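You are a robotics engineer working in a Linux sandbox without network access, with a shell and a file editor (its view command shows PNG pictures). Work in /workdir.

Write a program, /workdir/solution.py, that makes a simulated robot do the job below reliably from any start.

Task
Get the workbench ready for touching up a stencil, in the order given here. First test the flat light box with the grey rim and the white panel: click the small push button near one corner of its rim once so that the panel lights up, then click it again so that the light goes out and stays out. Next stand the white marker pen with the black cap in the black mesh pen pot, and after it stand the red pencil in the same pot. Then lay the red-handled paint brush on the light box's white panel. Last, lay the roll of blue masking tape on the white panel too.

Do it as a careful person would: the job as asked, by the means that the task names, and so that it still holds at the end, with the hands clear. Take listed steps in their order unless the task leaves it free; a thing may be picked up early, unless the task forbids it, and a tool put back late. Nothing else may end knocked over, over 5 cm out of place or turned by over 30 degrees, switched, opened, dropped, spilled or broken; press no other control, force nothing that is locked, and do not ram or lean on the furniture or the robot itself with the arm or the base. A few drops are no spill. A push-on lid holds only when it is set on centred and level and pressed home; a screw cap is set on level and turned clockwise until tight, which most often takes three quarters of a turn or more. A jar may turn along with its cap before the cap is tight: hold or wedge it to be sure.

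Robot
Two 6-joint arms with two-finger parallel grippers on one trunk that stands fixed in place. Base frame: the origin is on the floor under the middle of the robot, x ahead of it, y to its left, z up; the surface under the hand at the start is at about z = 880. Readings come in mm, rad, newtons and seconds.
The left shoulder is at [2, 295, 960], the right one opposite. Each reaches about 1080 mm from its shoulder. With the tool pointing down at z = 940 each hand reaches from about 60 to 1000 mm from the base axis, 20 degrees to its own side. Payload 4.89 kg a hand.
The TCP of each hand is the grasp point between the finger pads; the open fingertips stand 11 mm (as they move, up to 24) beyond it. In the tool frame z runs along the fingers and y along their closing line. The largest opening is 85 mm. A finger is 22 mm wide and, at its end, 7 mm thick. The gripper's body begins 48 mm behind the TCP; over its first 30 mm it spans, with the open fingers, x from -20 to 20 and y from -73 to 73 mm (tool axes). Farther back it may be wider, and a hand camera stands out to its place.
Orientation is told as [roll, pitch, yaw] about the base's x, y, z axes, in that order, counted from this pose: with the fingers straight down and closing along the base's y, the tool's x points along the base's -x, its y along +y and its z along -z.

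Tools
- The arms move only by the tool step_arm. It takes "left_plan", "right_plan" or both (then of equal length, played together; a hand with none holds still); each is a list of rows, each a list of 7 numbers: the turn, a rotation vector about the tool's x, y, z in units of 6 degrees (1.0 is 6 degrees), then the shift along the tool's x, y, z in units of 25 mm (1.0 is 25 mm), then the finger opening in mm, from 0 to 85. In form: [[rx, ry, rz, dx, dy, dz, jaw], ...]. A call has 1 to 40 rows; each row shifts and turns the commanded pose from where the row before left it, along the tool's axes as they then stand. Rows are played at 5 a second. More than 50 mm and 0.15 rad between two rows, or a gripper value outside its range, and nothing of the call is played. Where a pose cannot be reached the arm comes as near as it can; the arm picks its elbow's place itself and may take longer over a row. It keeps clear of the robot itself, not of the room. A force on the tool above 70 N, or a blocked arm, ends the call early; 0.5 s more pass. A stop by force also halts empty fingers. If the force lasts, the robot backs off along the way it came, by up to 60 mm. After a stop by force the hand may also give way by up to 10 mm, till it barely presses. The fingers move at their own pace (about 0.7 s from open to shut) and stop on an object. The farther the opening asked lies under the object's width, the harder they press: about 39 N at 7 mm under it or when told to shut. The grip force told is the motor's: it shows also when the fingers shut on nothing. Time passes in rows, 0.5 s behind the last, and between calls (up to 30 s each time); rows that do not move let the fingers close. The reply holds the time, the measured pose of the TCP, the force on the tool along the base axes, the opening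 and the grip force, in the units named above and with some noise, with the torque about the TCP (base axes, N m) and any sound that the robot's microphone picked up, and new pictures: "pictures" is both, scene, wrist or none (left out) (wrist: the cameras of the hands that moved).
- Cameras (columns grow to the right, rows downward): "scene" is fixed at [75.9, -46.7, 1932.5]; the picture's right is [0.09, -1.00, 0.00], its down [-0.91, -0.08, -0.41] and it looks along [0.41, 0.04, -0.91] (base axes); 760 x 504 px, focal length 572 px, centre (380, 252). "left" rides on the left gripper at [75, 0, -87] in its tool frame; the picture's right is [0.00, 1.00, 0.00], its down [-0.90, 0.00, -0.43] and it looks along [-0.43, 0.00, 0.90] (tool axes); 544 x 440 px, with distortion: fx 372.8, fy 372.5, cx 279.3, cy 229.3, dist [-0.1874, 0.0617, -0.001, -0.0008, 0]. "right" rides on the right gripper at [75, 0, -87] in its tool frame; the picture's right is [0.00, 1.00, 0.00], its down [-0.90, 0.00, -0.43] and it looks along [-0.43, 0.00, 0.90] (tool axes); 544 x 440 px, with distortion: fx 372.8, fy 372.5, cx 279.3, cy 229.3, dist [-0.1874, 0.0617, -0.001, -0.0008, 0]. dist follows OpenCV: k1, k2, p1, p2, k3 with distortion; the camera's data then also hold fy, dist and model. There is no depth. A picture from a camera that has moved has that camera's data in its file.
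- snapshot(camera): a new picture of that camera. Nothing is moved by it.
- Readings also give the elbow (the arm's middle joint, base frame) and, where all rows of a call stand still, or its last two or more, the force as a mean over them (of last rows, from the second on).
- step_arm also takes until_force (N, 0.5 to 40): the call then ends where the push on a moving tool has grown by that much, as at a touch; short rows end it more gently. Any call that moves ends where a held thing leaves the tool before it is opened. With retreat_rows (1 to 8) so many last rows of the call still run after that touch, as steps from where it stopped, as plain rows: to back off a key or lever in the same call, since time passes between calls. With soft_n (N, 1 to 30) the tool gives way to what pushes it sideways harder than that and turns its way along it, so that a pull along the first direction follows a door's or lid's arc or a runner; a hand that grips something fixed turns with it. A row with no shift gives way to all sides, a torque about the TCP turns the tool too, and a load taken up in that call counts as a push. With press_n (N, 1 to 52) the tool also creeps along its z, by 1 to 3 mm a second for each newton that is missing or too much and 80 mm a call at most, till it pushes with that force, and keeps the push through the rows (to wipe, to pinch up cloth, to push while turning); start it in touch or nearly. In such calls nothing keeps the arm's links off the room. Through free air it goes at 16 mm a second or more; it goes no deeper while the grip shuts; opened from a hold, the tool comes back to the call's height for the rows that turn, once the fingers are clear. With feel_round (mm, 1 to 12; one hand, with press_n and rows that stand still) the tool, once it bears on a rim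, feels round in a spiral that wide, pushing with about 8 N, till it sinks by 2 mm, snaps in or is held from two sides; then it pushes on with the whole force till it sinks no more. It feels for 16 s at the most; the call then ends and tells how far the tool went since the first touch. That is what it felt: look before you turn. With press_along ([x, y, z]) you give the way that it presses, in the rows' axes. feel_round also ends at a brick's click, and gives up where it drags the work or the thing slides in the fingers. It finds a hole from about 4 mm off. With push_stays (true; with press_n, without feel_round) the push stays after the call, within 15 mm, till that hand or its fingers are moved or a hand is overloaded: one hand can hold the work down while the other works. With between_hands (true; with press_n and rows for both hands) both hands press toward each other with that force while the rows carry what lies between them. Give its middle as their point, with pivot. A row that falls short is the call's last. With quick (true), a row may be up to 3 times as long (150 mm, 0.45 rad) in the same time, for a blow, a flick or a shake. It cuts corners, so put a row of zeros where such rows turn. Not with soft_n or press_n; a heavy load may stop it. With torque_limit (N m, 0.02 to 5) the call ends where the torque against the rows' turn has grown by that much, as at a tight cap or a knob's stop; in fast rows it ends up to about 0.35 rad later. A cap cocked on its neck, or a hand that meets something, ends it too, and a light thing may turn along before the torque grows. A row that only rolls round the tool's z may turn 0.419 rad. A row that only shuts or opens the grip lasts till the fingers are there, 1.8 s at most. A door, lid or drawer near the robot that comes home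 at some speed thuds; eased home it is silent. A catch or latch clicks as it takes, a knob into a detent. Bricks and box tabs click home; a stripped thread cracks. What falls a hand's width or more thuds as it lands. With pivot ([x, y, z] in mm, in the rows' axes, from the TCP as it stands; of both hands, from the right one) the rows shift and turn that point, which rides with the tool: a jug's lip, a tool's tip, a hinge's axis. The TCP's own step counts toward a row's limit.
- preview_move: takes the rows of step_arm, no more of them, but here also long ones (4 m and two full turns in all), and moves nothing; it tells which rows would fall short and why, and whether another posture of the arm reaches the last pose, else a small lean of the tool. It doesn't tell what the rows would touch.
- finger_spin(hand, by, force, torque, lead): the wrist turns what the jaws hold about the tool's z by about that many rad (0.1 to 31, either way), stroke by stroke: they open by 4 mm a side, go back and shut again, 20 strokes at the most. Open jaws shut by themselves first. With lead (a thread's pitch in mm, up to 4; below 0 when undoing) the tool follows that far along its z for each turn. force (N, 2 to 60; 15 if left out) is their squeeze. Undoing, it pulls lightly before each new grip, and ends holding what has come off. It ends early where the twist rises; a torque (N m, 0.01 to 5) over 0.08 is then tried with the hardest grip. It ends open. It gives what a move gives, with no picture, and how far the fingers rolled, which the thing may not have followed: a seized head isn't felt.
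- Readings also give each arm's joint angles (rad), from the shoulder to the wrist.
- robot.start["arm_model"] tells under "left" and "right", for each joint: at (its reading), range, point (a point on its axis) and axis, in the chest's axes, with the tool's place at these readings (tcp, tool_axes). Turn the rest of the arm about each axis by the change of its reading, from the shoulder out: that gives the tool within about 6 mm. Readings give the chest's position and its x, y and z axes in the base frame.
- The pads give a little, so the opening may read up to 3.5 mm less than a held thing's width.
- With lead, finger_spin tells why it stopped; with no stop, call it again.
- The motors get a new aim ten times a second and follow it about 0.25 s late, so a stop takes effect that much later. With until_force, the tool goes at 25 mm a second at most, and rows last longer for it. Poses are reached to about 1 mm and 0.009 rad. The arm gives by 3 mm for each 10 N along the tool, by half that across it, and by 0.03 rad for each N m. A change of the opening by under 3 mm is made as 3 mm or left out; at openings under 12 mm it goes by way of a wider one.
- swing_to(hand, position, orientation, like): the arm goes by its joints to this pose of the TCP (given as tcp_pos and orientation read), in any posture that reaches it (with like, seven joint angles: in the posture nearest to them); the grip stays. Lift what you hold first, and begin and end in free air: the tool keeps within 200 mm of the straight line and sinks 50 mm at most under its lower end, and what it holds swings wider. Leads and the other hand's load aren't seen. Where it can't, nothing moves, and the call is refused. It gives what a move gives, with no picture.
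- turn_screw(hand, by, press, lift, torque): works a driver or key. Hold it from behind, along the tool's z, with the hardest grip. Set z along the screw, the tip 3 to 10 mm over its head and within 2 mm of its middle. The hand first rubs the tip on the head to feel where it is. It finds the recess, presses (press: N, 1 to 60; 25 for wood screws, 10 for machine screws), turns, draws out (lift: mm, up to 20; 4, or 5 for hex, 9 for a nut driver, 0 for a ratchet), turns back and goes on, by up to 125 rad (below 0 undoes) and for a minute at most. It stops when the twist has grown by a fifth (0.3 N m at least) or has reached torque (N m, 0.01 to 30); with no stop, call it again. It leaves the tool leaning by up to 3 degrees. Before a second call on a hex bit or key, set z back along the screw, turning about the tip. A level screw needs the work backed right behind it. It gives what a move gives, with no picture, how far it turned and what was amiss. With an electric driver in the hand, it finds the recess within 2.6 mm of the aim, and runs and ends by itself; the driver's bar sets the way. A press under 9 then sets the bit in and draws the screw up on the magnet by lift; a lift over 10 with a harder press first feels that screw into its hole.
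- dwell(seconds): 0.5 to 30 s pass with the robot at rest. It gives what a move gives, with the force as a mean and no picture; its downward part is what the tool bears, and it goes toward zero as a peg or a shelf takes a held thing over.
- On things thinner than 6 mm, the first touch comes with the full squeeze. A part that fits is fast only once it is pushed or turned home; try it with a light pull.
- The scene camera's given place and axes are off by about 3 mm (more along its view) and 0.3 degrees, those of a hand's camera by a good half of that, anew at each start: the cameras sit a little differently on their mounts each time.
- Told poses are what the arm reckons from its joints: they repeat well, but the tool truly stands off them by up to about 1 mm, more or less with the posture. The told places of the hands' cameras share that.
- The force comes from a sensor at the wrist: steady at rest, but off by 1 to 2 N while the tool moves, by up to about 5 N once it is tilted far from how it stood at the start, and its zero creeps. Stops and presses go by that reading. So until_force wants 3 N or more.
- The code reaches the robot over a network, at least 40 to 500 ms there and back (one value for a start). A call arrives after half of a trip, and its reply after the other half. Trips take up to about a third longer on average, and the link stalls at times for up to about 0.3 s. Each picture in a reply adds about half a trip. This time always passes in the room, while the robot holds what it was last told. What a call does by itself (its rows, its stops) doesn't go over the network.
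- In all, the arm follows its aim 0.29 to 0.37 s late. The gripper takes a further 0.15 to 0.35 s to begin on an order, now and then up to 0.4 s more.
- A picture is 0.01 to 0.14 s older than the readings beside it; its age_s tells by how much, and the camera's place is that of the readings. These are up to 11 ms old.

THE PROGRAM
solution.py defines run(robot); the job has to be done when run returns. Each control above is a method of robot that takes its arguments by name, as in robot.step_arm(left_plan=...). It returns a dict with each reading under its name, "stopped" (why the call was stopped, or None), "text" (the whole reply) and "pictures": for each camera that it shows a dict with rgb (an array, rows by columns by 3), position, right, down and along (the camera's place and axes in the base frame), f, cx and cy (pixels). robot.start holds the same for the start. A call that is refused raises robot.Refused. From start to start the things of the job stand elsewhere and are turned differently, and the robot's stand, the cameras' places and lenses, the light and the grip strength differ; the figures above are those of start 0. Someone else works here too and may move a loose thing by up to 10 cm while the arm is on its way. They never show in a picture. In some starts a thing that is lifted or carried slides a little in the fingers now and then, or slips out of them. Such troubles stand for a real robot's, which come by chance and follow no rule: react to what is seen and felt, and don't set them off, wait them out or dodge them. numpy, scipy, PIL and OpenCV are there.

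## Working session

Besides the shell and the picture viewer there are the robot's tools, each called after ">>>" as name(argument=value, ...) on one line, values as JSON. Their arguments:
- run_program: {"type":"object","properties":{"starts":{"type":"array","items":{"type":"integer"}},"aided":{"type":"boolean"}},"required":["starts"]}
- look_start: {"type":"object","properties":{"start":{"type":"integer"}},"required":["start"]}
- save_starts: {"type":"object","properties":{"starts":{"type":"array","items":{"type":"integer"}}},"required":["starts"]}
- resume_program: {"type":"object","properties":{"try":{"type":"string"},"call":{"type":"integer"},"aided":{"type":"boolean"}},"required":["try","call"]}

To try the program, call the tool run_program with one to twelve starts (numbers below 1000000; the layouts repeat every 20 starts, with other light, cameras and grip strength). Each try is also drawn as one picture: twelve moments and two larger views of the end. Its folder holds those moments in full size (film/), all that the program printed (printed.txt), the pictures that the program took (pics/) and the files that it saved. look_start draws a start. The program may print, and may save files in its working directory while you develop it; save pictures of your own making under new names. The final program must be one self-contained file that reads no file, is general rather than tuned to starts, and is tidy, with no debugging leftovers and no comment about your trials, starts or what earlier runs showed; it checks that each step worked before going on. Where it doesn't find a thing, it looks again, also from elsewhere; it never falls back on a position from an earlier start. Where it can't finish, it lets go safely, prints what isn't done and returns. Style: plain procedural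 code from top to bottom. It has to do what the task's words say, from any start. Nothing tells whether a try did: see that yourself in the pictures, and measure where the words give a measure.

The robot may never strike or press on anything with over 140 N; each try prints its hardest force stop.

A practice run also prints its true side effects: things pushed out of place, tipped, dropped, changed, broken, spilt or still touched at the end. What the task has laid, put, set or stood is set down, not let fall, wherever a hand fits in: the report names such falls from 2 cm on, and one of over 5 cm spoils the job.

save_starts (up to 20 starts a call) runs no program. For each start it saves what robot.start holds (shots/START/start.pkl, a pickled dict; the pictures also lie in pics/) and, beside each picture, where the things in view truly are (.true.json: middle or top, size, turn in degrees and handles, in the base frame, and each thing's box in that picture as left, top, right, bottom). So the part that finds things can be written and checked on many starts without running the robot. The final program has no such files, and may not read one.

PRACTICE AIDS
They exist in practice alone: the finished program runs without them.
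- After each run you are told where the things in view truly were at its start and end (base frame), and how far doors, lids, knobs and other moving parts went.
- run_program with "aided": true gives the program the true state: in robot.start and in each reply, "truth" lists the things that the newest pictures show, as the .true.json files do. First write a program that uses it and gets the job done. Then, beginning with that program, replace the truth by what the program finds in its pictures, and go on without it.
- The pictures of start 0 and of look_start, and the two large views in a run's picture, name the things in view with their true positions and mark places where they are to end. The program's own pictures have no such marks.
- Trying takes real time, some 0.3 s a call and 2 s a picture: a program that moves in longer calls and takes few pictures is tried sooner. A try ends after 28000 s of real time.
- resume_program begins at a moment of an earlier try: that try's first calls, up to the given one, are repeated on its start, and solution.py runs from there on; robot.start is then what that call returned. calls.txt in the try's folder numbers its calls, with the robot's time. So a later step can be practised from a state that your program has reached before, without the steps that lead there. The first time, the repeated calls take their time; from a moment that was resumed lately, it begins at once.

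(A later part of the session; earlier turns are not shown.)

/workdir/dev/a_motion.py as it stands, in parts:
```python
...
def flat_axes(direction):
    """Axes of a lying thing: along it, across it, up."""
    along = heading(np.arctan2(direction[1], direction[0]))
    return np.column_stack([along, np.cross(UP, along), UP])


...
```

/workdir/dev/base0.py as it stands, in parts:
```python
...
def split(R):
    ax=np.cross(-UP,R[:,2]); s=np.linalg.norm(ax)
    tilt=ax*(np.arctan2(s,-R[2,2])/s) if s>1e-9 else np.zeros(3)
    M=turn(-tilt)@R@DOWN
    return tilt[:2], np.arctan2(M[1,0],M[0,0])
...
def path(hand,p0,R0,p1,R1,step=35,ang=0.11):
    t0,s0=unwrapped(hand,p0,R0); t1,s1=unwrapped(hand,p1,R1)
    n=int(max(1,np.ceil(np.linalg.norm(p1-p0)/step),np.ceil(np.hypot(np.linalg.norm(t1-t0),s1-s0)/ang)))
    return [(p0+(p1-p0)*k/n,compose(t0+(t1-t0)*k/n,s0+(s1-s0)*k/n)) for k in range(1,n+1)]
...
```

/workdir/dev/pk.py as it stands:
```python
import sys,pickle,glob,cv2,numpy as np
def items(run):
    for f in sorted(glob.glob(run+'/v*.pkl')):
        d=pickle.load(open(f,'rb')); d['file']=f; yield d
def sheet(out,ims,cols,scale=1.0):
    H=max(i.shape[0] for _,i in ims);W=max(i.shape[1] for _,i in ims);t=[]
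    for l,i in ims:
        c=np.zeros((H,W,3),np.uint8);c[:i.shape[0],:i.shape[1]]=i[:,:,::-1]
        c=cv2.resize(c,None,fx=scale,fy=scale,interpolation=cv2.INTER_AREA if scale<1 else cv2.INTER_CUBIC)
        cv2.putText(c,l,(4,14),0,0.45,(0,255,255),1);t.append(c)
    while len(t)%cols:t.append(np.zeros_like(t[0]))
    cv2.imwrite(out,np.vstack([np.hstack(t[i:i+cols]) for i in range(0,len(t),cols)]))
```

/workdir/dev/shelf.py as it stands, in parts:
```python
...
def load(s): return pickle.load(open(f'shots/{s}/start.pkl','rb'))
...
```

View /workdir/start0/pics/000_scene.png

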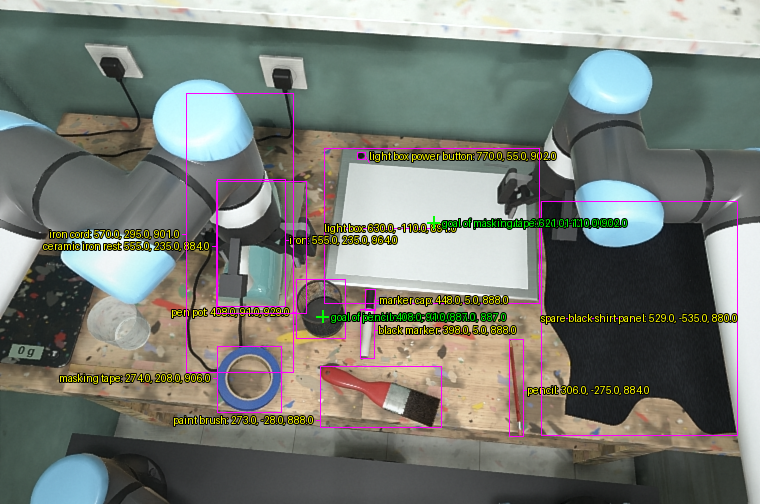

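```bash
cd /workdir && cat > /tmp/a.py <<'E'
import sys; sys.path.insert(0,'dev')
from pk import *
for d in items('runs/004_start3'):
    print(d['file'][-8:], d['camera'], d['tag'], d['names'], list(d['truth'].keys()) if d['file'].endswith('001.pkl') else '')
d=next(items('runs/004_start3'))
print({k:(v if k!='rgb' else v.shape) for k,v in d['picture'].items()})
for k,v in d['truth'].items(): print(k,v)
print(d['now'].keys())
ims=[]
for s in (3,5,8,10,13,18):
    d=next(items(f'runs/004_start{s}')); ims.append((str(s),d['picture']['rgb']))
sheet('dev/s.png',ims,2,1.0)
E
python3 /tmp/a.py
```

```text
v001.pkl scene None ['marker', 'pencil', 'brush', 'tape', 'pot', 'box', 'iron'] ['light box power button', 'black marker', 'pen pot', 'pencil', 'paint brush', 'light box top', 'masking tape', 'iron heat dial', 'mixing cup', 'iron', 'iron cord', 'stirring stick', 'ceramic iron rest', 'spare black shirt panel', 'heat gun switch', 'heat gun']
v002.pkl left None ['box'] 
v003.pkl left None [] 
v004.pkl left None [] 
v005.pkl left None [] 
v006.pkl scene None ['marker', 'pencil', 'brush', 'tape', 'pot', 'box', 'iron'] 
v007.pkl right None ['marker'] 
v008.pkl right marker low [] 
v009.pkl right marker lifted [] 
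v010.pkl right marker over pot [] 
v011.pkl scene marker over pot [] 
v012.pkl left marker over pot [] 
v013.pkl right marker in pot [] 
v014.pkl right marker away pot [] 
v015.pkl left marker away pot [] 
v016.pkl right marker top pot [] 
v017.pkl scene None ['marker', 'pencil', 'brush', 'tape', 'pot', 'box', 'iron'] 
v018.pkl right None ['pencil'] 
v019.pkl right pencil low [] 
v020.pkl right pencil lifted [] 
v021.pkl right pencil over pot [] 
v022.pkl scene pencil over pot [] 
v023.pkl left pencil over pot [] 
v024.pkl right pencil in pot [] 
v025.pkl right pencil away pot [] 
v026.pkl left pencil away pot [] 
v027.pkl right pencil top pot [] 
v028.pkl scene None ['marker', 'pencil', 'brush', 'tape', 'pot', 'box', 'iron'] 
v029.pkl right None ['brush'] 
v030.pkl right brush low [] 
v031.pkl right brush lifted [] 
v032.pkl right brush over box [] 
v033.pkl right brush away [] 
v034.pkl scene None ['marker', 'pencil', 'brush', 'tape', 'pot', 'box', 'iron'] 
v035.pkl left None ['tape'] 
v036.pkl left tape low [] 
v037.pkl left tape lifted [] 
v038.pkl left tape over box [] 
v039.pkl left tape away [] 
v040.pkl scene None [] 
{'position': array([ 171.5,  -31. , 1913.3]), 'right': array([ 0.176 , -0.9844,  0.    ]), 'down': array([-0.9226, -0.165 , -0.3486]), 'along': array([ 0.3431,  0.0614, -0.9373]), 'f': 482.9, 'cx': 380.0, 'cy': 252.0, 'age_s': 0.141, 'rgb': (504, 760, 3)}
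light box power button {'name': 'light box power button', 'centre': [820.0, 105.0, 902.0], 'handles': [[820.0, 105.0, 904.0]], 'moves': 'slides', 'axis': [0.0, 0.0, -1.0], 'now': -0.0, 'shut_open': [0.0, 2.0]}
black marker {'name': 'black marker', 'centre': [448.0, 55.0, 888.0], 'size': [17.0, 17.0, 124.0], 'yaw': 90.0, 'tilt': 90, 'foot_top_z': [879.0, 898.0]}
pen pot {'name': 'pen pot', 'centre': [348.0, 144.0, 929.0], 'size': [80.0, 80.0, 98.0], 'yaw': -98.0, 'tilt': 0, 'foot_top_z': [880.0, 978.0]}
pencil {'name': 'pencil', 'centre': [420.0, -180.0, 884.0], 'size': [172.0, 8.0, 8.0], 'yaw': 90.0, 'tilt': 0, 'foot_top_z': [880.0, 888.0]}
paint brush {'name': 'paint brush', 'centre': [347.0, -91.0, 888.0], 'size': [220.0, 51.0, 17.0], 'yaw': -81.0, 'tilt': 0, 'foot_top_z': [880.0, 897.0], 'handles': [[337.0, -27.0, 888.0]]}
light box top {'name': 'light box top', 'top': [671.0, -60.0, 902.0], 'size': [370.0, 252.0], 'yaw': 90.0}
masking tape {'name': 'masking tape', 'centre': [327.0, 251.0, 903.0], 'size': [112.0, 112.0, 25.0], 'yaw': 77.0, 'tilt': 11, 'foot_top_z': [877.0, 930.0]}
iron heat dial {'name': 'iron heat dial', 'centre': [590.0, 285.0, 967.0], 'handles': [[590.0, 285.0, 968.0]], 'moves': 'turns', 'axis': [0.0, 0.0, -1.0], 'pivot': [590.0, 285.0, 962.0], 'now': 0.0, 'shut_open': [0.0, 270.0]}
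mixing cup {'name': 'mixing cup', 'centre': [395.0, 500.0, 928.0], 'size': [86.0, 84.0, 95.0], 'yaw': 90.0, 'tilt': 0, 'foot_top_z': [880.0, 975.0]}
iron {'name': 'iron', 'centre': [605.0, 285.0, 964.0], 'size': [280.0, 115.0, 151.0], 'yaw': 180.0, 'tilt': 0, 'foot_top_z': [888.0, 1039.0], 'handles': [[595.0, 285.0, 1017.0]]}
iron cord {'name': 'iron cord', 'centre': [619.0, 343.0, 901.0], 'corners': [[366.0, 371.0, 883.0], [362.0, 276.0, 900.0], [877.0, 260.0, 1016.0], [826.0, 389.0, 883.0]], 'top_z': 1030.0}
stirring stick {'name': 'stirring stick', 'centre': [320.0, 500.0, 882.0], 'size': [200.0, 16.0, 5.0], 'yaw': 90.0, 'tilt': 0, 'foot_top_z': [880.0, 885.0]}
ceramic iron rest {'name': 'ceramic iron rest', 'centre': [605.0, 285.0, 884.0], 'size': [135.0, 290.0, 8.0], 'yaw': 90.0, 'tilt': 0, 'foot_top_z': [880.0, 888.0]}
spare black shirt panel {'name': 'spare black shirt panel', 'centre': [579.0, -485.0, 880.0], 'corners': [[314.0, -313.0, 880.0], [314.0, -650.0, 880.0], [843.0, -686.0, 880.0], [848.0, -288.0, 880.0]], 'top_z': 880.0, 'own_corners': [[843.0, -686.0, 880.0], [848.0, -288.0, 880.0], [314.0, -313.0, 880.0], [314.0, -650.0, 880.0]], 'lies_open': 1.0}
heat gun switch {'name': 'heat gun switch', 'centre': [659.0, 494.0, 932.0], 'moves': 'slides', 'axis': [-1.0, 0.0, 0.09], 'now': -0.0, 'shut_open': [0.0, 12.0]}
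heat gun {'name': 'heat gun', 'centre': [656.0, 556.0, 911.0], 'size': [227.0, 184.0, 68.0], 'yaw': 90.0, 'tilt': 5, 'foot_top_z': [869.0, 953.0], 'handles': [[693.0, 494.0, 908.0]]}
dict_keys(['stopped', 'text', 'time', 'left_tcp_pos', 'left_orientation', 'left_wrist_force', 'left_wrist_torque', 'left_opening', 'left_grasp_force', 'left_joint angles', 'left_elbow', 'right_tcp_pos', 'right_orientation', 'right_wrist_force', 'right_wrist_torque', 'right_opening', 'right_grasp_force', 'right_joint angles', 'right_elbow', "right joints allow a turn about the tool's z of", 'chest position', 'chest axes'])
```

View /workdir/dev/s.png

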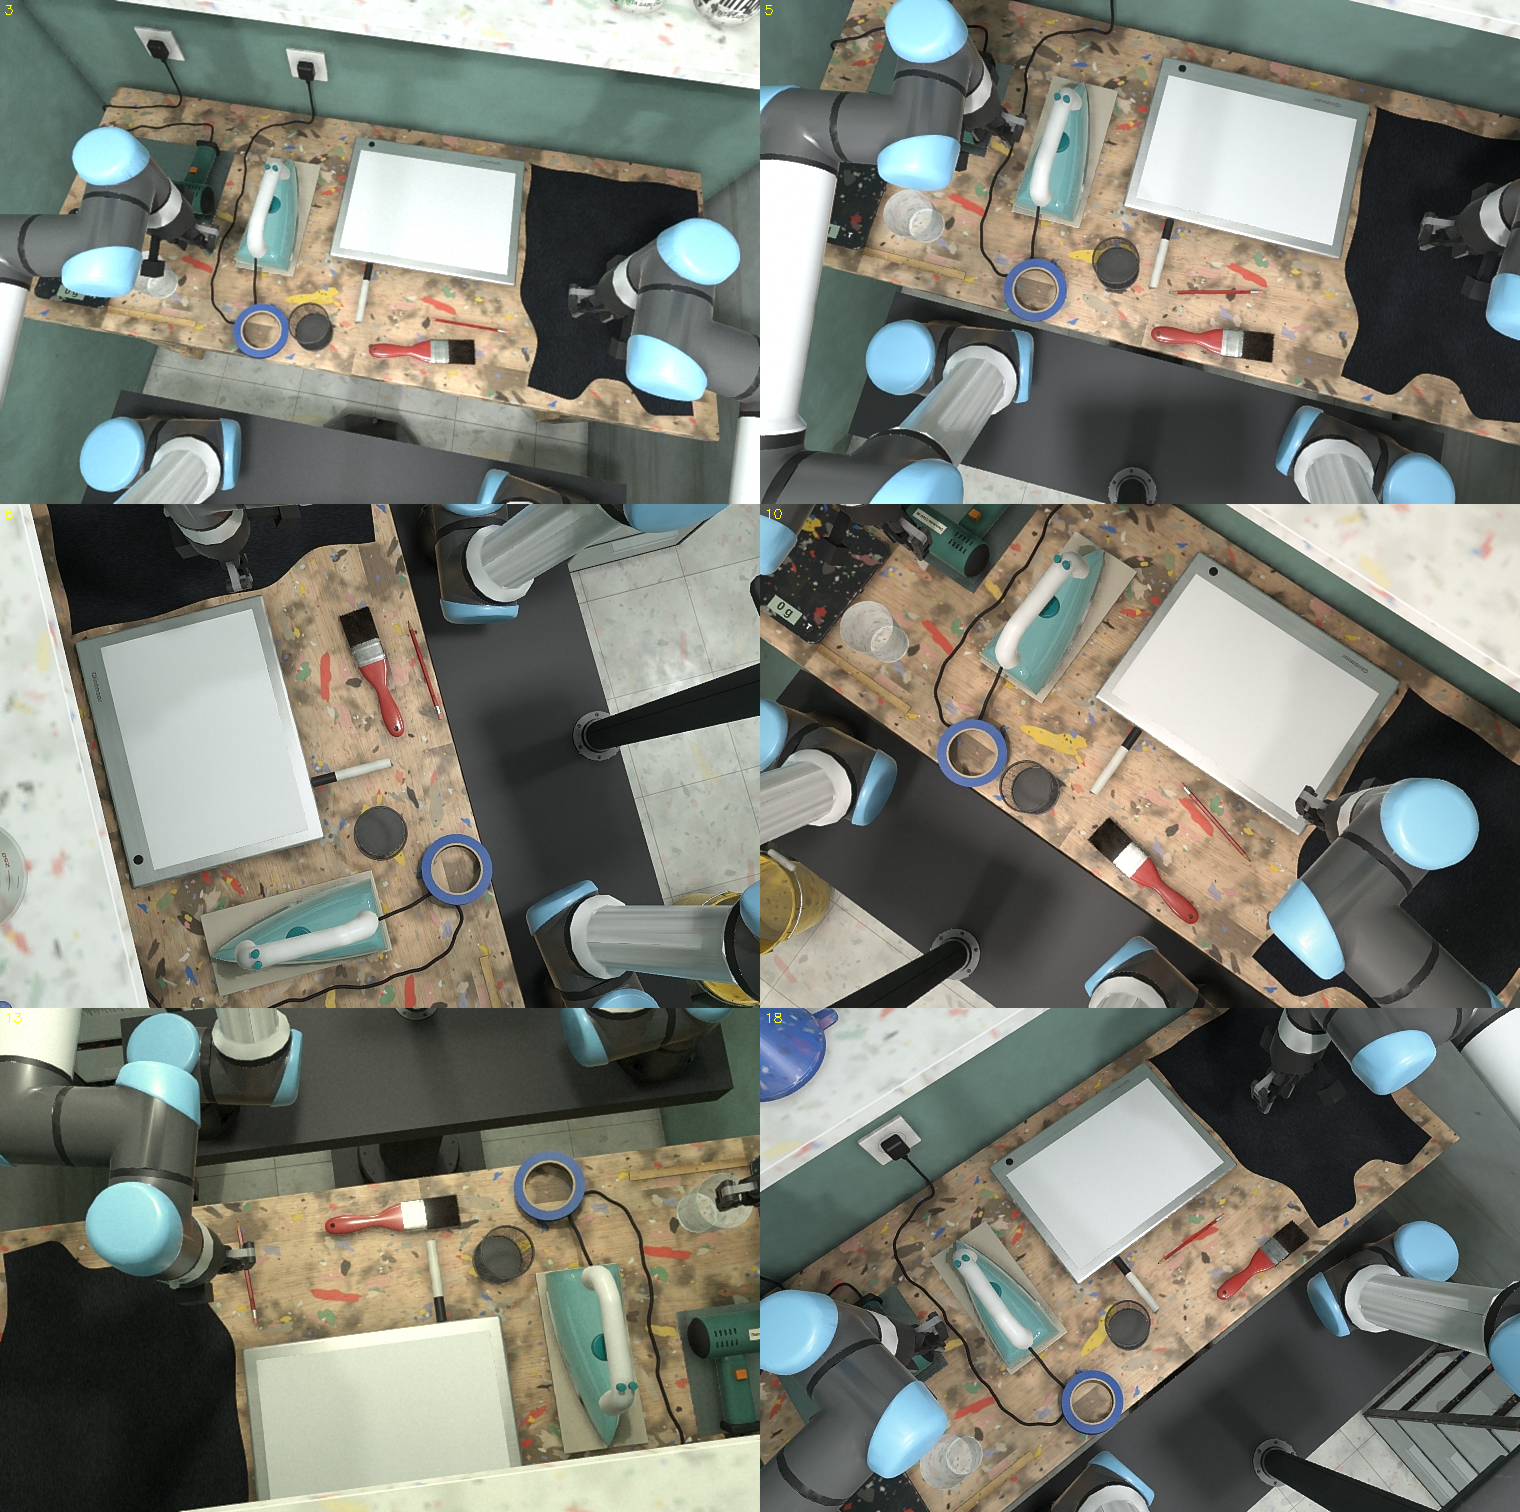

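```bash
cd /workdir && cat > /tmp/a.py <<'E'
import sys; sys.path.insert(0,'dev')
from pk import *
ims=[]
for d in items('runs/004_start3'):
    if d['camera']!='scene': ims.append((d['file'][-8:-4]+' '+str(d['tag'] or d['names']),d['picture']['rgb']))
sheet('dev/s.png',[ims[i] for i in (0,1,2,4,5,6,7,9,12,13,14,15,16,18,21,22,23,24,25,27,28,29,30,31)],4,0.75)
E
python3 /tmp/a.py
```

```text
(no output)
```

View /workdir/dev/s.png

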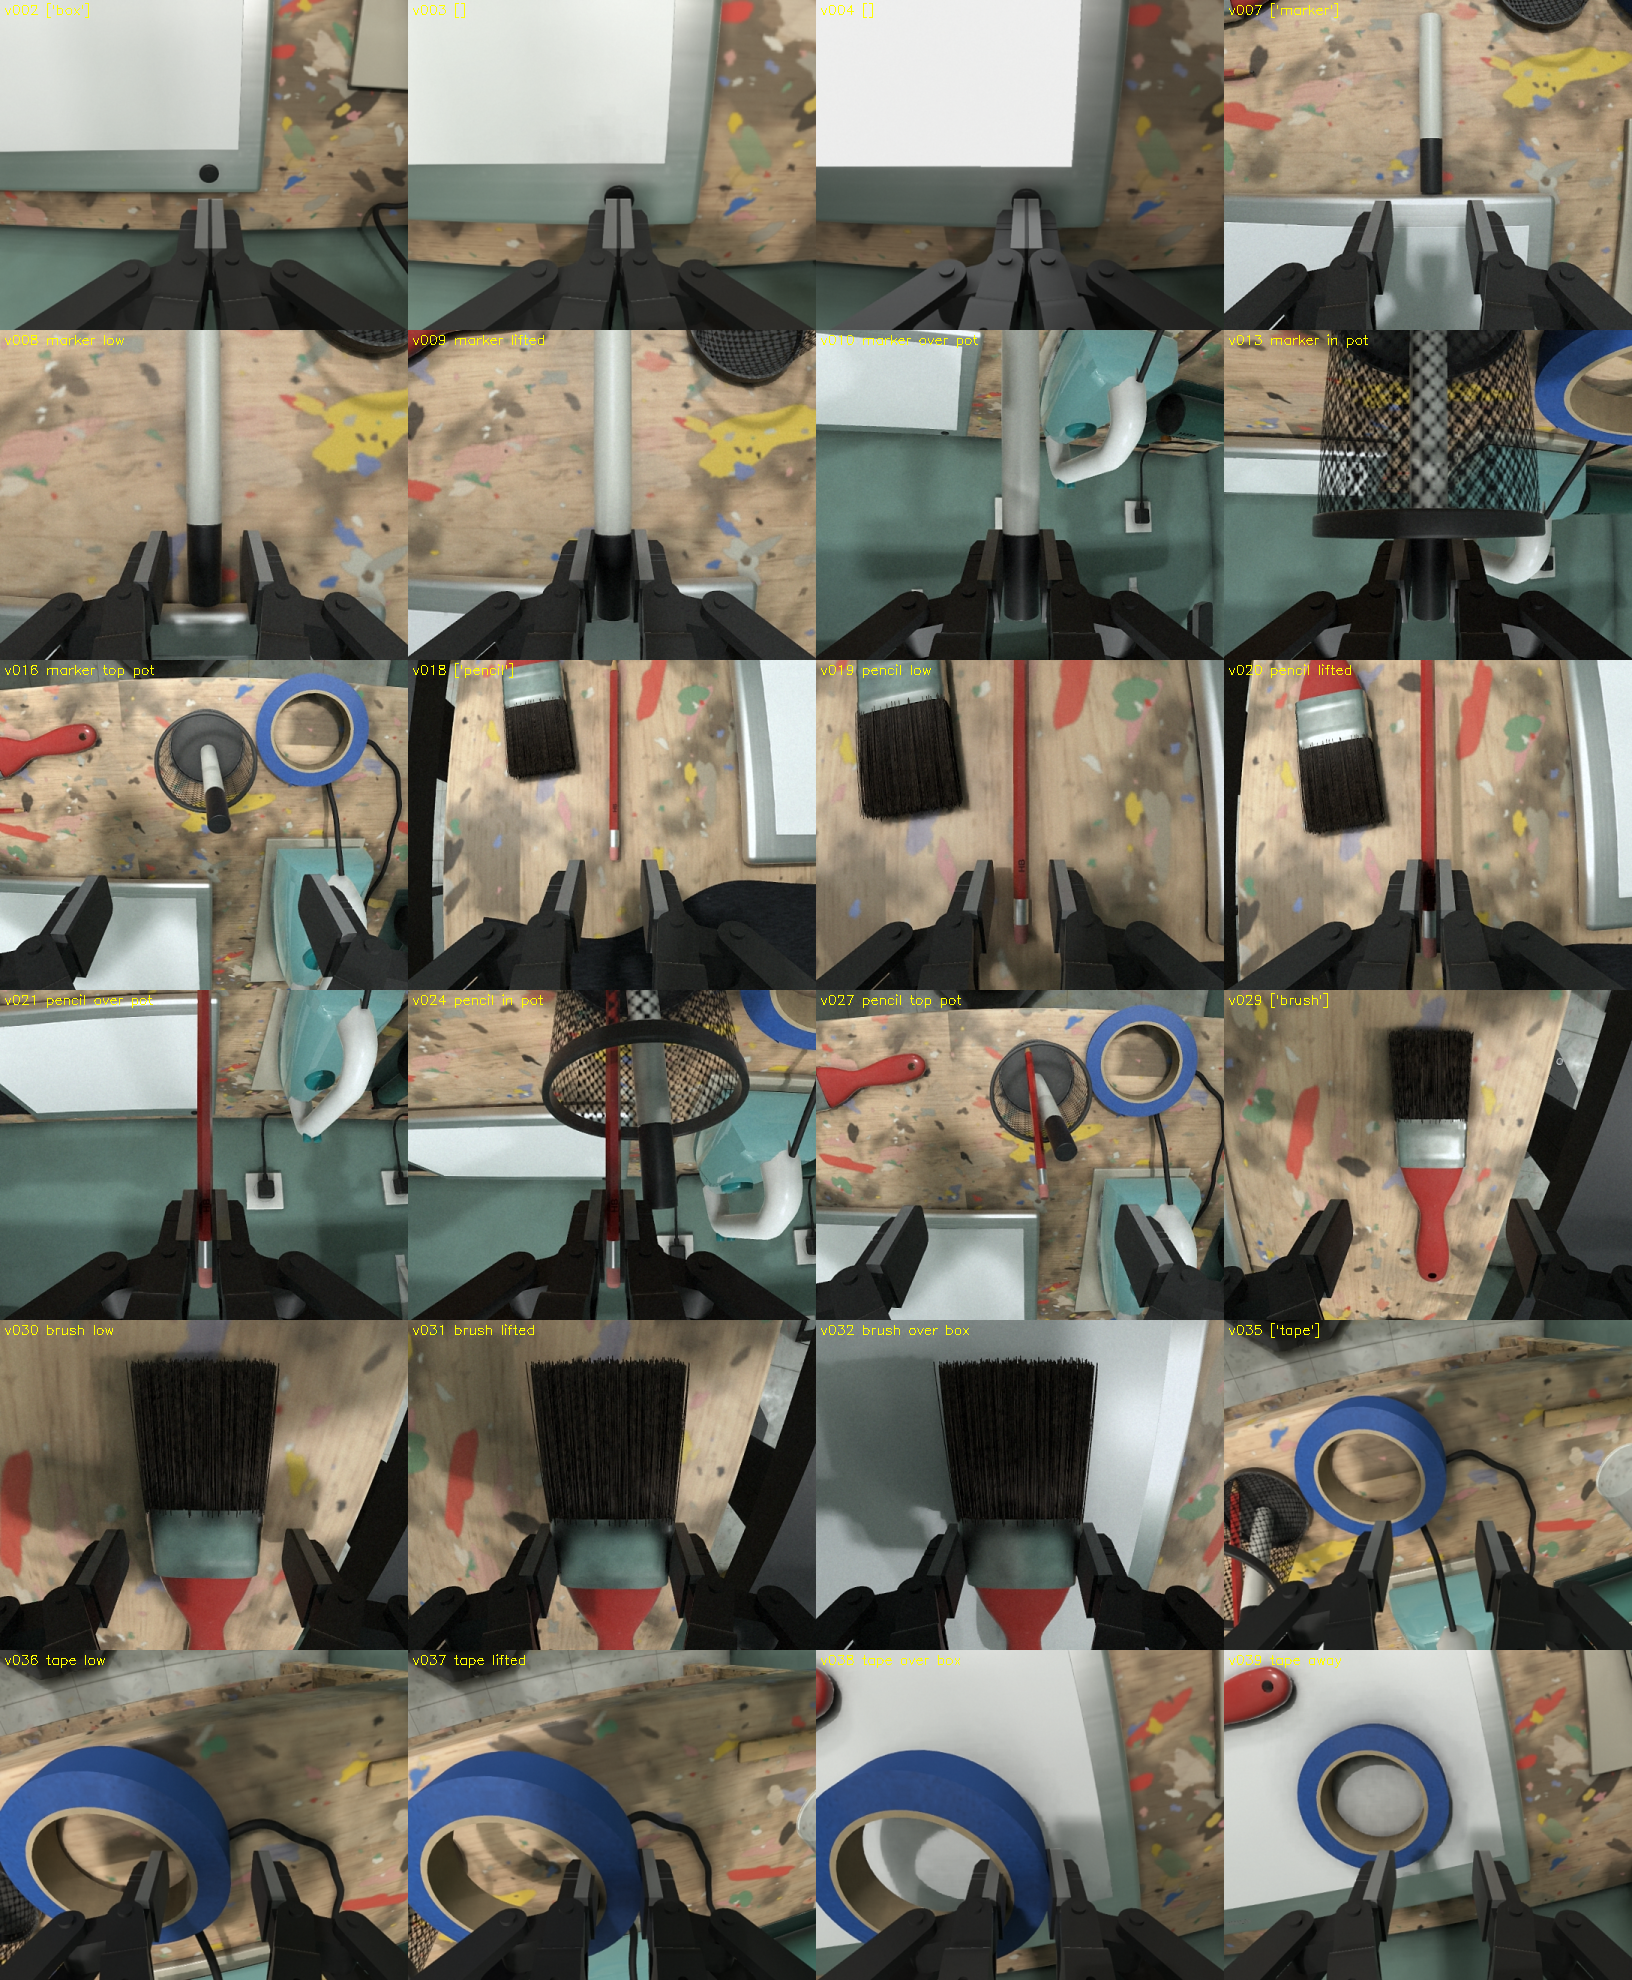

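```bash
cd /workdir && cat > /tmp/a.py <<'E'
import sys,pickle,numpy as np,cv2; sys.path.insert(0,'dev')
from pk import *
for s in range(20):
    d=pickle.load(open(f'shots/{s}/start.pkl','rb'))
    o=[]
    for c,p in d['pictures'].items():
        o.append(f"{c[0]} {p['rgb'].shape[:2]} f{p['f']:.0f} {p.get('model','')} {np.round(p.get('dist',[0])[:2],2)}")
    print(s,np.round(d['pictures']['scene']['position']),' | '.join(o))
for s in (3,5,8,10,13,18):
    L=[d for d in items(f'runs/004_start{s}')][2:5]
    o=[]
    for d in L:
        g=d['picture']['rgb'].astype(float).mean(2)[20:190,30:300]
        o.append(np.percentile(g,[2,50,98]).round())
    print(s,o)
E
python3 /tmp/a.py
```

```text
0 [  76.  -47. 1932.] s (504, 760) f572  [0] | r (440, 544) f373 radial [-0.19  0.06] | l (440, 544) f373 radial [-0.19  0.06]
1 [ 282. -111. 1932.] s (504, 760) f618  [0] | r (440, 544) f373 radial [-0.19  0.06] | l (440, 544) f373 radial [-0.19  0.06]
2 [ 121.  120. 1902.] s (504, 760) f541  [0] | r (440, 544) f373 radial [-0.19  0.06] | l (440, 544) f373 radial [-0.19  0.06]
3 [ 172.  -31. 1913.] s (504, 760) f483  [0] | r (440, 544) f373 radial [-0.19  0.06] | l (440, 544) f373 radial [-0.19  0.06]
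4 [ 119.   81. 1907.] s (504, 760) f526  [0] | r (440, 544) f373 radial [-0.19  0.06] | l (440, 544) f373 radial [-0.19  0.06]
5 [ 136.   39. 1956.] s (504, 760) f583  [0] | r (440, 544) f373 radial [-0.19  0.06] | l (440, 544) f373 radial [-0.19  0.06]
6 [ 134.  -72. 1919.] s (504, 760) f509  [0] | r (440, 544) f373 radial [-0.19  0.06] | l (440, 544) f373 radial [-0.19  0.06]
7 [ 326.  -91. 1963.] s (504, 760) f533  [0] | r (440, 544) f373 radial [-0.19  0.06] | l (440, 544) f373 radial [-0.19  0.06]
8 [ 314.    5. 2027.] s (504, 760) f692  [0] | r (440, 544) f373 radial [-0.19  0.06] | l (440, 544) f373 radial [-0.19  0.06]
9 [ 113.  152. 1913.] s (504, 760) f533  [0] | r (440, 544) f373 radial [-0.19  0.06] | l (440, 544) f373 radial [-0.19  0.06]
10 [ 273. -153. 1938.] s (504, 760) f622  [0] | r (440, 544) f373 radial [-0.19  0.06] | l (440, 544) f373 radial [-0.19  0.06]
11 [ 304.   51. 1966.] s (504, 760) f607  [0] | r (440, 544) f373 radial [-0.19  0.06] | l (440, 544) f373 radial [-0.19  0.06]
12 [ 307. -103. 1938.] s (504, 760) f579  [0] | r (440, 544) f373 radial [-0.19  0.06] | l (440, 544) f373 radial [-0.19  0.06]
13 [ 551. -146. 1977.] s (504, 760) f673  [0] | r (440, 544) f373 radial [-0.19  0.06] | l (440, 544) f373 radial [-0.19  0.06]
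14 [ 251. -109. 1959.] s (504, 760) f608  [0] | r (440, 544) f373 radial [-0.19  0.06] | l (440, 544) f373 radial [-0.19  0.06]
15 [ 258.  115. 1948.] s (504, 760) f536  [0] | r (440, 544) f373 radial [-0.19  0.06] | l (440, 544) f373 radial [-0.19  0.06]
16 [ 250.  -72. 1918.] s (504, 760) f578  [0] | r (440, 544) f373 radial [-0.19  0.06] | l (440, 544) f373 radial [-0.19  0.06]
17 [ 161.  -18. 1934.] s (504, 760) f465  [0] | r (440, 544) f373 radial [-0.19  0.06] | l (440, 544) f373 radial [-0.19  0.06]
18 [ 181.  132. 1872.] s (504, 760) f505  [0] | r (440, 544) f373 radial [-0.19  0.06] | l (440, 544) f373 radial [-0.19  0.06]
19 [3.970e+02 1.000e+00 1.988e+03] s (504, 760) f592  [0] | r (440, 544) f373 radial [-0.19  0.06] | l (440, 544) f373 radial [-0.19  0.06]
3 [array([214., 223., 235.]), array([235., 237., 238.]), array([208., 217., 229.])]
5 [array([199., 209., 219.]), array([252., 255., 255.]), array([198., 208., 217.])]
8 [array([218., 227., 237.]), array([252., 254., 255.]), array([196., 204., 213.])]
10 [array([196., 206., 215.]), array([235., 240., 246.]), array([202., 213., 222.])]
13 [array([237., 249., 255.]), array([251., 255., 255.]), array([203., 214., 219.])]
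18 [array([158., 179., 193.]), array([248., 254., 255.]), array([168., 190., 205.])]
```

```bash
cd /workdir && cat > /tmp/a.py <<'E'
import sys,pickle,numpy as np,cv2; sys.path.insert(0,'dev')
from pk import *
ims=[]
for s in (3,8,10,13,18):
    L=[d for d in items(f'runs/004_start{s}')][1:7]
    L=[d for d in L if d['camera']!='scene'][-4:]
    for d in L:
        g=d['picture']['rgb'].astype(float).mean(2)
        print(s,d['file'][-8:],d['now']['left_tcp_pos'],d['truth']['light box power button'].get('now'),np.percentile(g[20:190,30:300],[2,50,98]).round(),'wood',np.median(g[130:300,450:540]).round(), [l for l in d['now']['text'].split('\n') if 'heard' in l])
        ims.append((f"{s} {d['file'][-8:]}",d['picture']['rgb']))
sheet('dev/s.png',ims,4,0.6)
E
python3 /tmp/a.py
```

```text
3 v003.pkl [821.2, 104.9, 938.2] -0.0 [214. 223. 235.] wood 132.0 []
3 v004.pkl [819.9, 105.6, 937.4] -0.0 [235. 237. 238.] wood 84.0 []
3 v005.pkl [819.7, 105.0, 937.3] -0.0 [208. 217. 229.] wood 127.0 []
3 v007.pkl [420.5, 345.6, 1129.9] -0.0 [ 94. 164. 204.] wood 144.0 []
8 v003.pkl [719.5, 4.7, 938.8] -0.0 [218. 227. 237.] wood 120.0 []
8 v004.pkl [720.9, 5.2, 936.3] -0.0 [252. 254. 255.] wood 83.0 []
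8 v005.pkl [719.6, 4.9, 936.9] -0.0 [196. 204. 213.] wood 107.0 []
8 v007.pkl [420.2, 345.3, 1129.6] -0.0 [ 30. 118. 193.] wood 127.0 []
10 v003.pkl [719.7, 4.7, 938.5] -0.0 [196. 206. 215.] wood 111.0 []
10 v004.pkl [720.3, 5.1, 937.3] -0.0 [235. 240. 246.] wood 80.0 []
10 v005.pkl [720.1, 5.3, 937.5] -0.0 [202. 213. 222.] wood 115.0 []
10 v007.pkl [420.6, 345.0, 1130.1] -0.0 [ 95. 182. 226.] wood 148.0 []
13 v003.pkl [819.5, 5.3, 937.6] -0.0 [237. 249. 255.] wood 134.0 []
13 v004.pkl [819.7, 5.3, 936.5] -0.0 [251. 255. 255.] wood 91.0 []
13 v005.pkl [819.9, 5.3, 936.6] -0.0 [203. 214. 219.] wood 114.0 []
13 v007.pkl [421.0, 344.1, 1131.3] -0.0 [ 39. 153. 218.] wood 202.0 []
18 v003.pkl [719.3, 55.3, 937.4] -0.0 [158. 179. 193.] wood 100.0 []
18 v004.pkl [719.4, 55.0, 937.2] -0.0 [248. 254. 255.] wood 84.0 []
18 v005.pkl [719.7, 55.1, 937.2] -0.0 [168. 190. 205.] wood 107.0 []
18 v007.pkl [419.1, 345.4, 1130.2] -0.0 [ 76. 168. 208.] wood 149.0 []
```

View /workdir/dev/s.png

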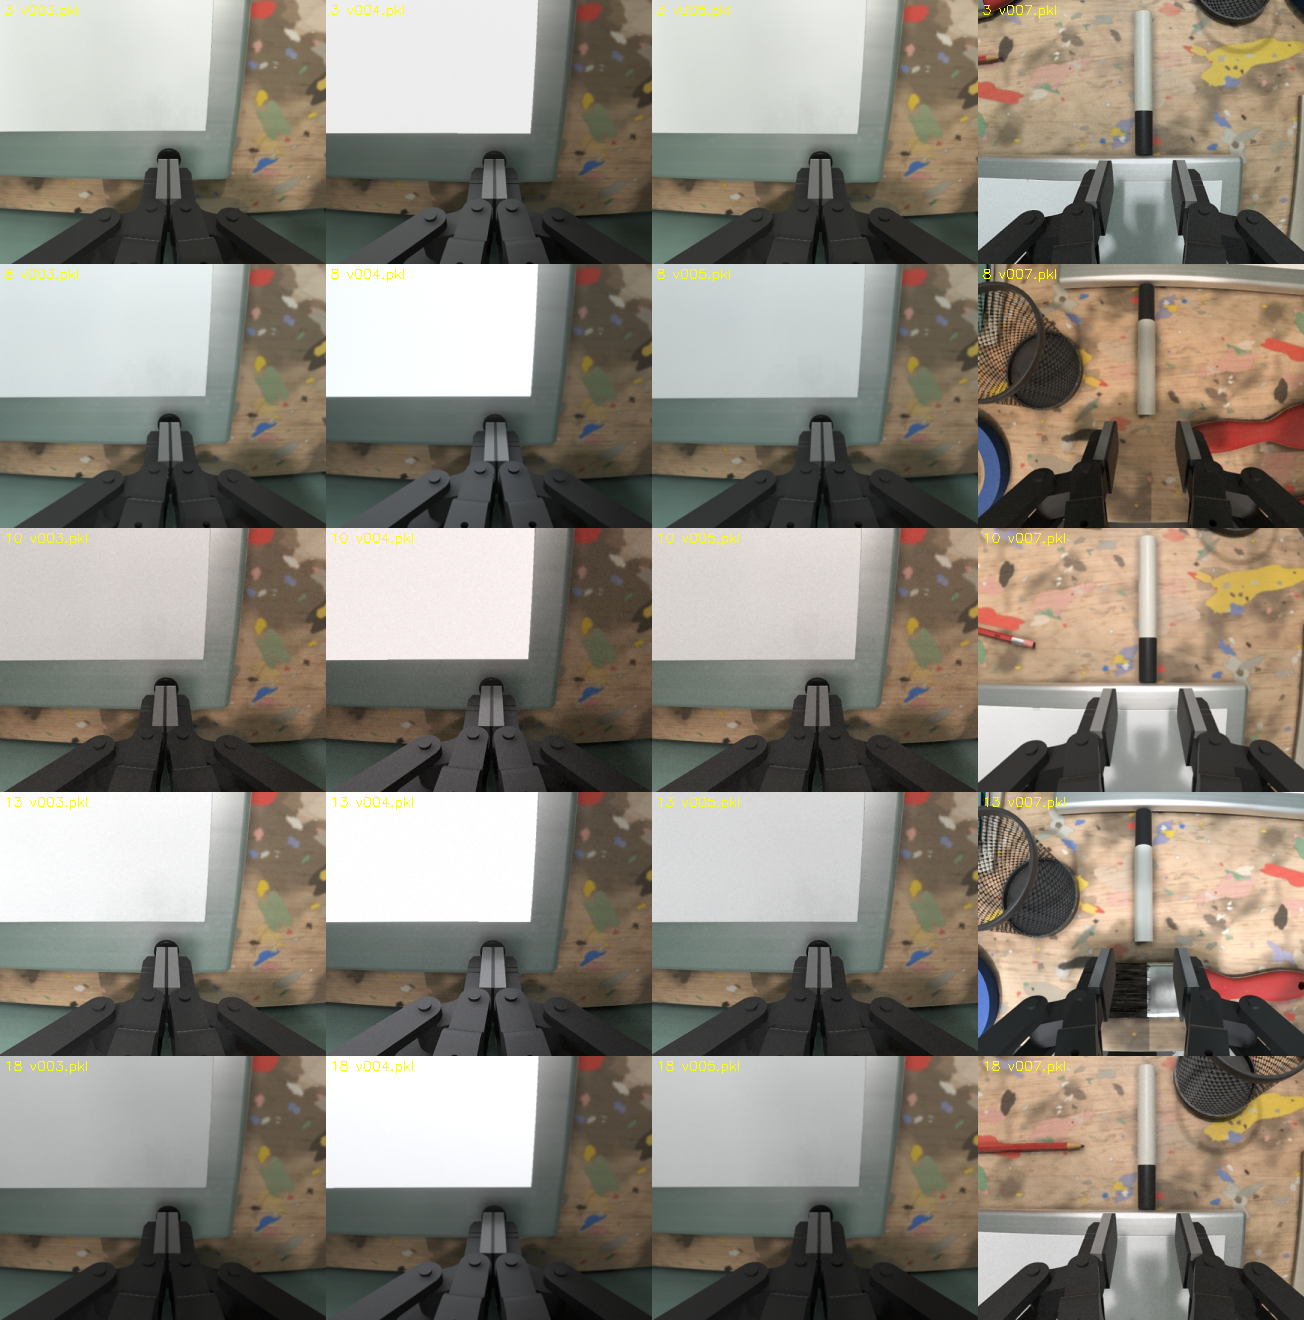

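```bash
cd /workdir && cat > dev/data.py <<'E'
"""All stored pictures with the true poses of the things in them."""
import sys,pickle,glob,json,os,numpy as np
from pk import *
def H(a): return np.array([np.cos(np.radians(a)),np.sin(np.radians(a)),0])
def poses(T,box=None):
    o={}; c=lambda n:np.array(T[n]['centre'],float)
    if 'light box power button' in T: o['box']=(c('light box power button')+[-140,-165,0],H(0))
    elif 'light box top' in T: o['box']=(np.array(T['light box top']['top'])+[9,0,0],H(0))
    if 'pen pot' in T: o['pot']=(c('pen pot'),H(0))
    if 'iron' in T: o['iron']=(c('iron'),H(T['iron']['yaw']))
    if 'black marker' in T and T['black marker']['tilt']>80:
        d=H(T['black marker']['yaw']-90)
        if 'marker cap' in T: d=c('marker cap')-c('black marker'); d/=np.linalg.norm(d)
        o['marker']=(c('black marker')+4*d,d)
    for k,n in (('pencil','pencil'),('brush','paint brush')):
        if n in T and abs(T[n]['tilt'])<8: o[k]=(c(n),H(T[n]['yaw']))
    if 'masking tape' in T:
        a=np.radians(T['masking tape']['tilt']); o['tape']=(c('masking tape'),np.sin(a)*H(-135)+np.cos(a)*np.array([0,0,1]))
    return o
def start_shots():
    for s in range(20):
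        d=pickle.load(open(f'shots/{s}/start.pkl','rb'))
        for c,p in d['pictures'].items():
            T={t['name']:t for t in json.load(open(f'shots/{s}/pics/000_{c}.true.json'))['things']}
            yield dict(camera=c,picture=p,truth=T,now=d,tag='start',names=[],file=f'shot{s}{c[0]}')
def run_shots(runs=(3,5,8,10,13,18),prefix='004'):
    for s in runs:
        for d in items(f'runs/{prefix}_start{s}'):
            d['file']=f"{s}:{d['file'][-7:-4]}"; yield d
E
cat > dev/v_base.py <<'E'


# ---------------------------------------------------------------- pictures

def project(picture, points):
    """Columns and rows at which points show in a picture."""
    local = (points - picture["position"]) @ np.column_stack([picture["right"], picture["down"], picture["along"]])
    depth = np.maximum(local[..., 2], 1e-3)
    x, y = np.clip(local[..., 0] / depth, -3, 3), np.clip(local[..., 1] / depth, -3, 3)
    k1, k2, p1, p2, k3 = picture.get("dist", np.zeros(5))
    r2 = x * x + y * y
    radial = 1 + r2 * (k1 + r2 * (k2 + r2 * k3))
    column = picture["cx"] + picture["f"] * (x * radial + 2 * p1 * x * y + p2 * (r2 + 2 * x * x))
    row = picture["cy"] + picture.get("fy", picture["f"]) * (y * radial + 2 * p2 * x * y + p1 * (r2 + 2 * y * y))
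    return column.astype(np.float32), row.astype(np.float32)


def sample(picture, image, points):
    """The image's values at these points, 0 outside of it."""
    column, row = project(picture, points if points.ndim == 3 else points[None])
    values = cv2.remap(image, column, row, cv2.INTER_LINEAR)
    return values if points.ndim == 3 else values[0]
E
cat > /tmp/a.py <<'E'
import sys; sys.path.insert(0,'dev')
from data import *
exec(open('dev/a_motion.py').read()); exec(open('dev/v_base.py').read())
# ortho crops of things
rows={k:[] for k in ('marker','pencil','brush')}
for d in run_shots():
    if d['tag'] is None and d['camera']!='scene' and d['names'] and d['names'][0] in rows:
        n=d['names'][0]; P=poses(d['truth'])
        if n not in P: continue
        m,a=P[n]; A=flat_axes(a)
        u,v=np.meshgrid(np.arange(-125,125,0.5),np.arange(-35,35,0.5))
        pts=m+u[...,None]*A[:,0]+v[...,None]*A[:,1]
        im=sample(d['picture'],d['picture']['rgb'],pts).copy()
        for k in range(-120,125,10): im[0:(10 if k%50==0 else 5),int((k+125)*2)]=(0,255,255)
        for k in range(-30,35,10): im[int((k+35)*2),0:6]=(0,255,255)
        rows[n].append((d['file'],im))
sheet('dev/s.png',[rows[k][i] if i<len(rows[k]) else rows[k][0] for i in range(6) for k in rows],3,1.1)
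E
python3 /tmp/a.py
```

```text
(no output)
```

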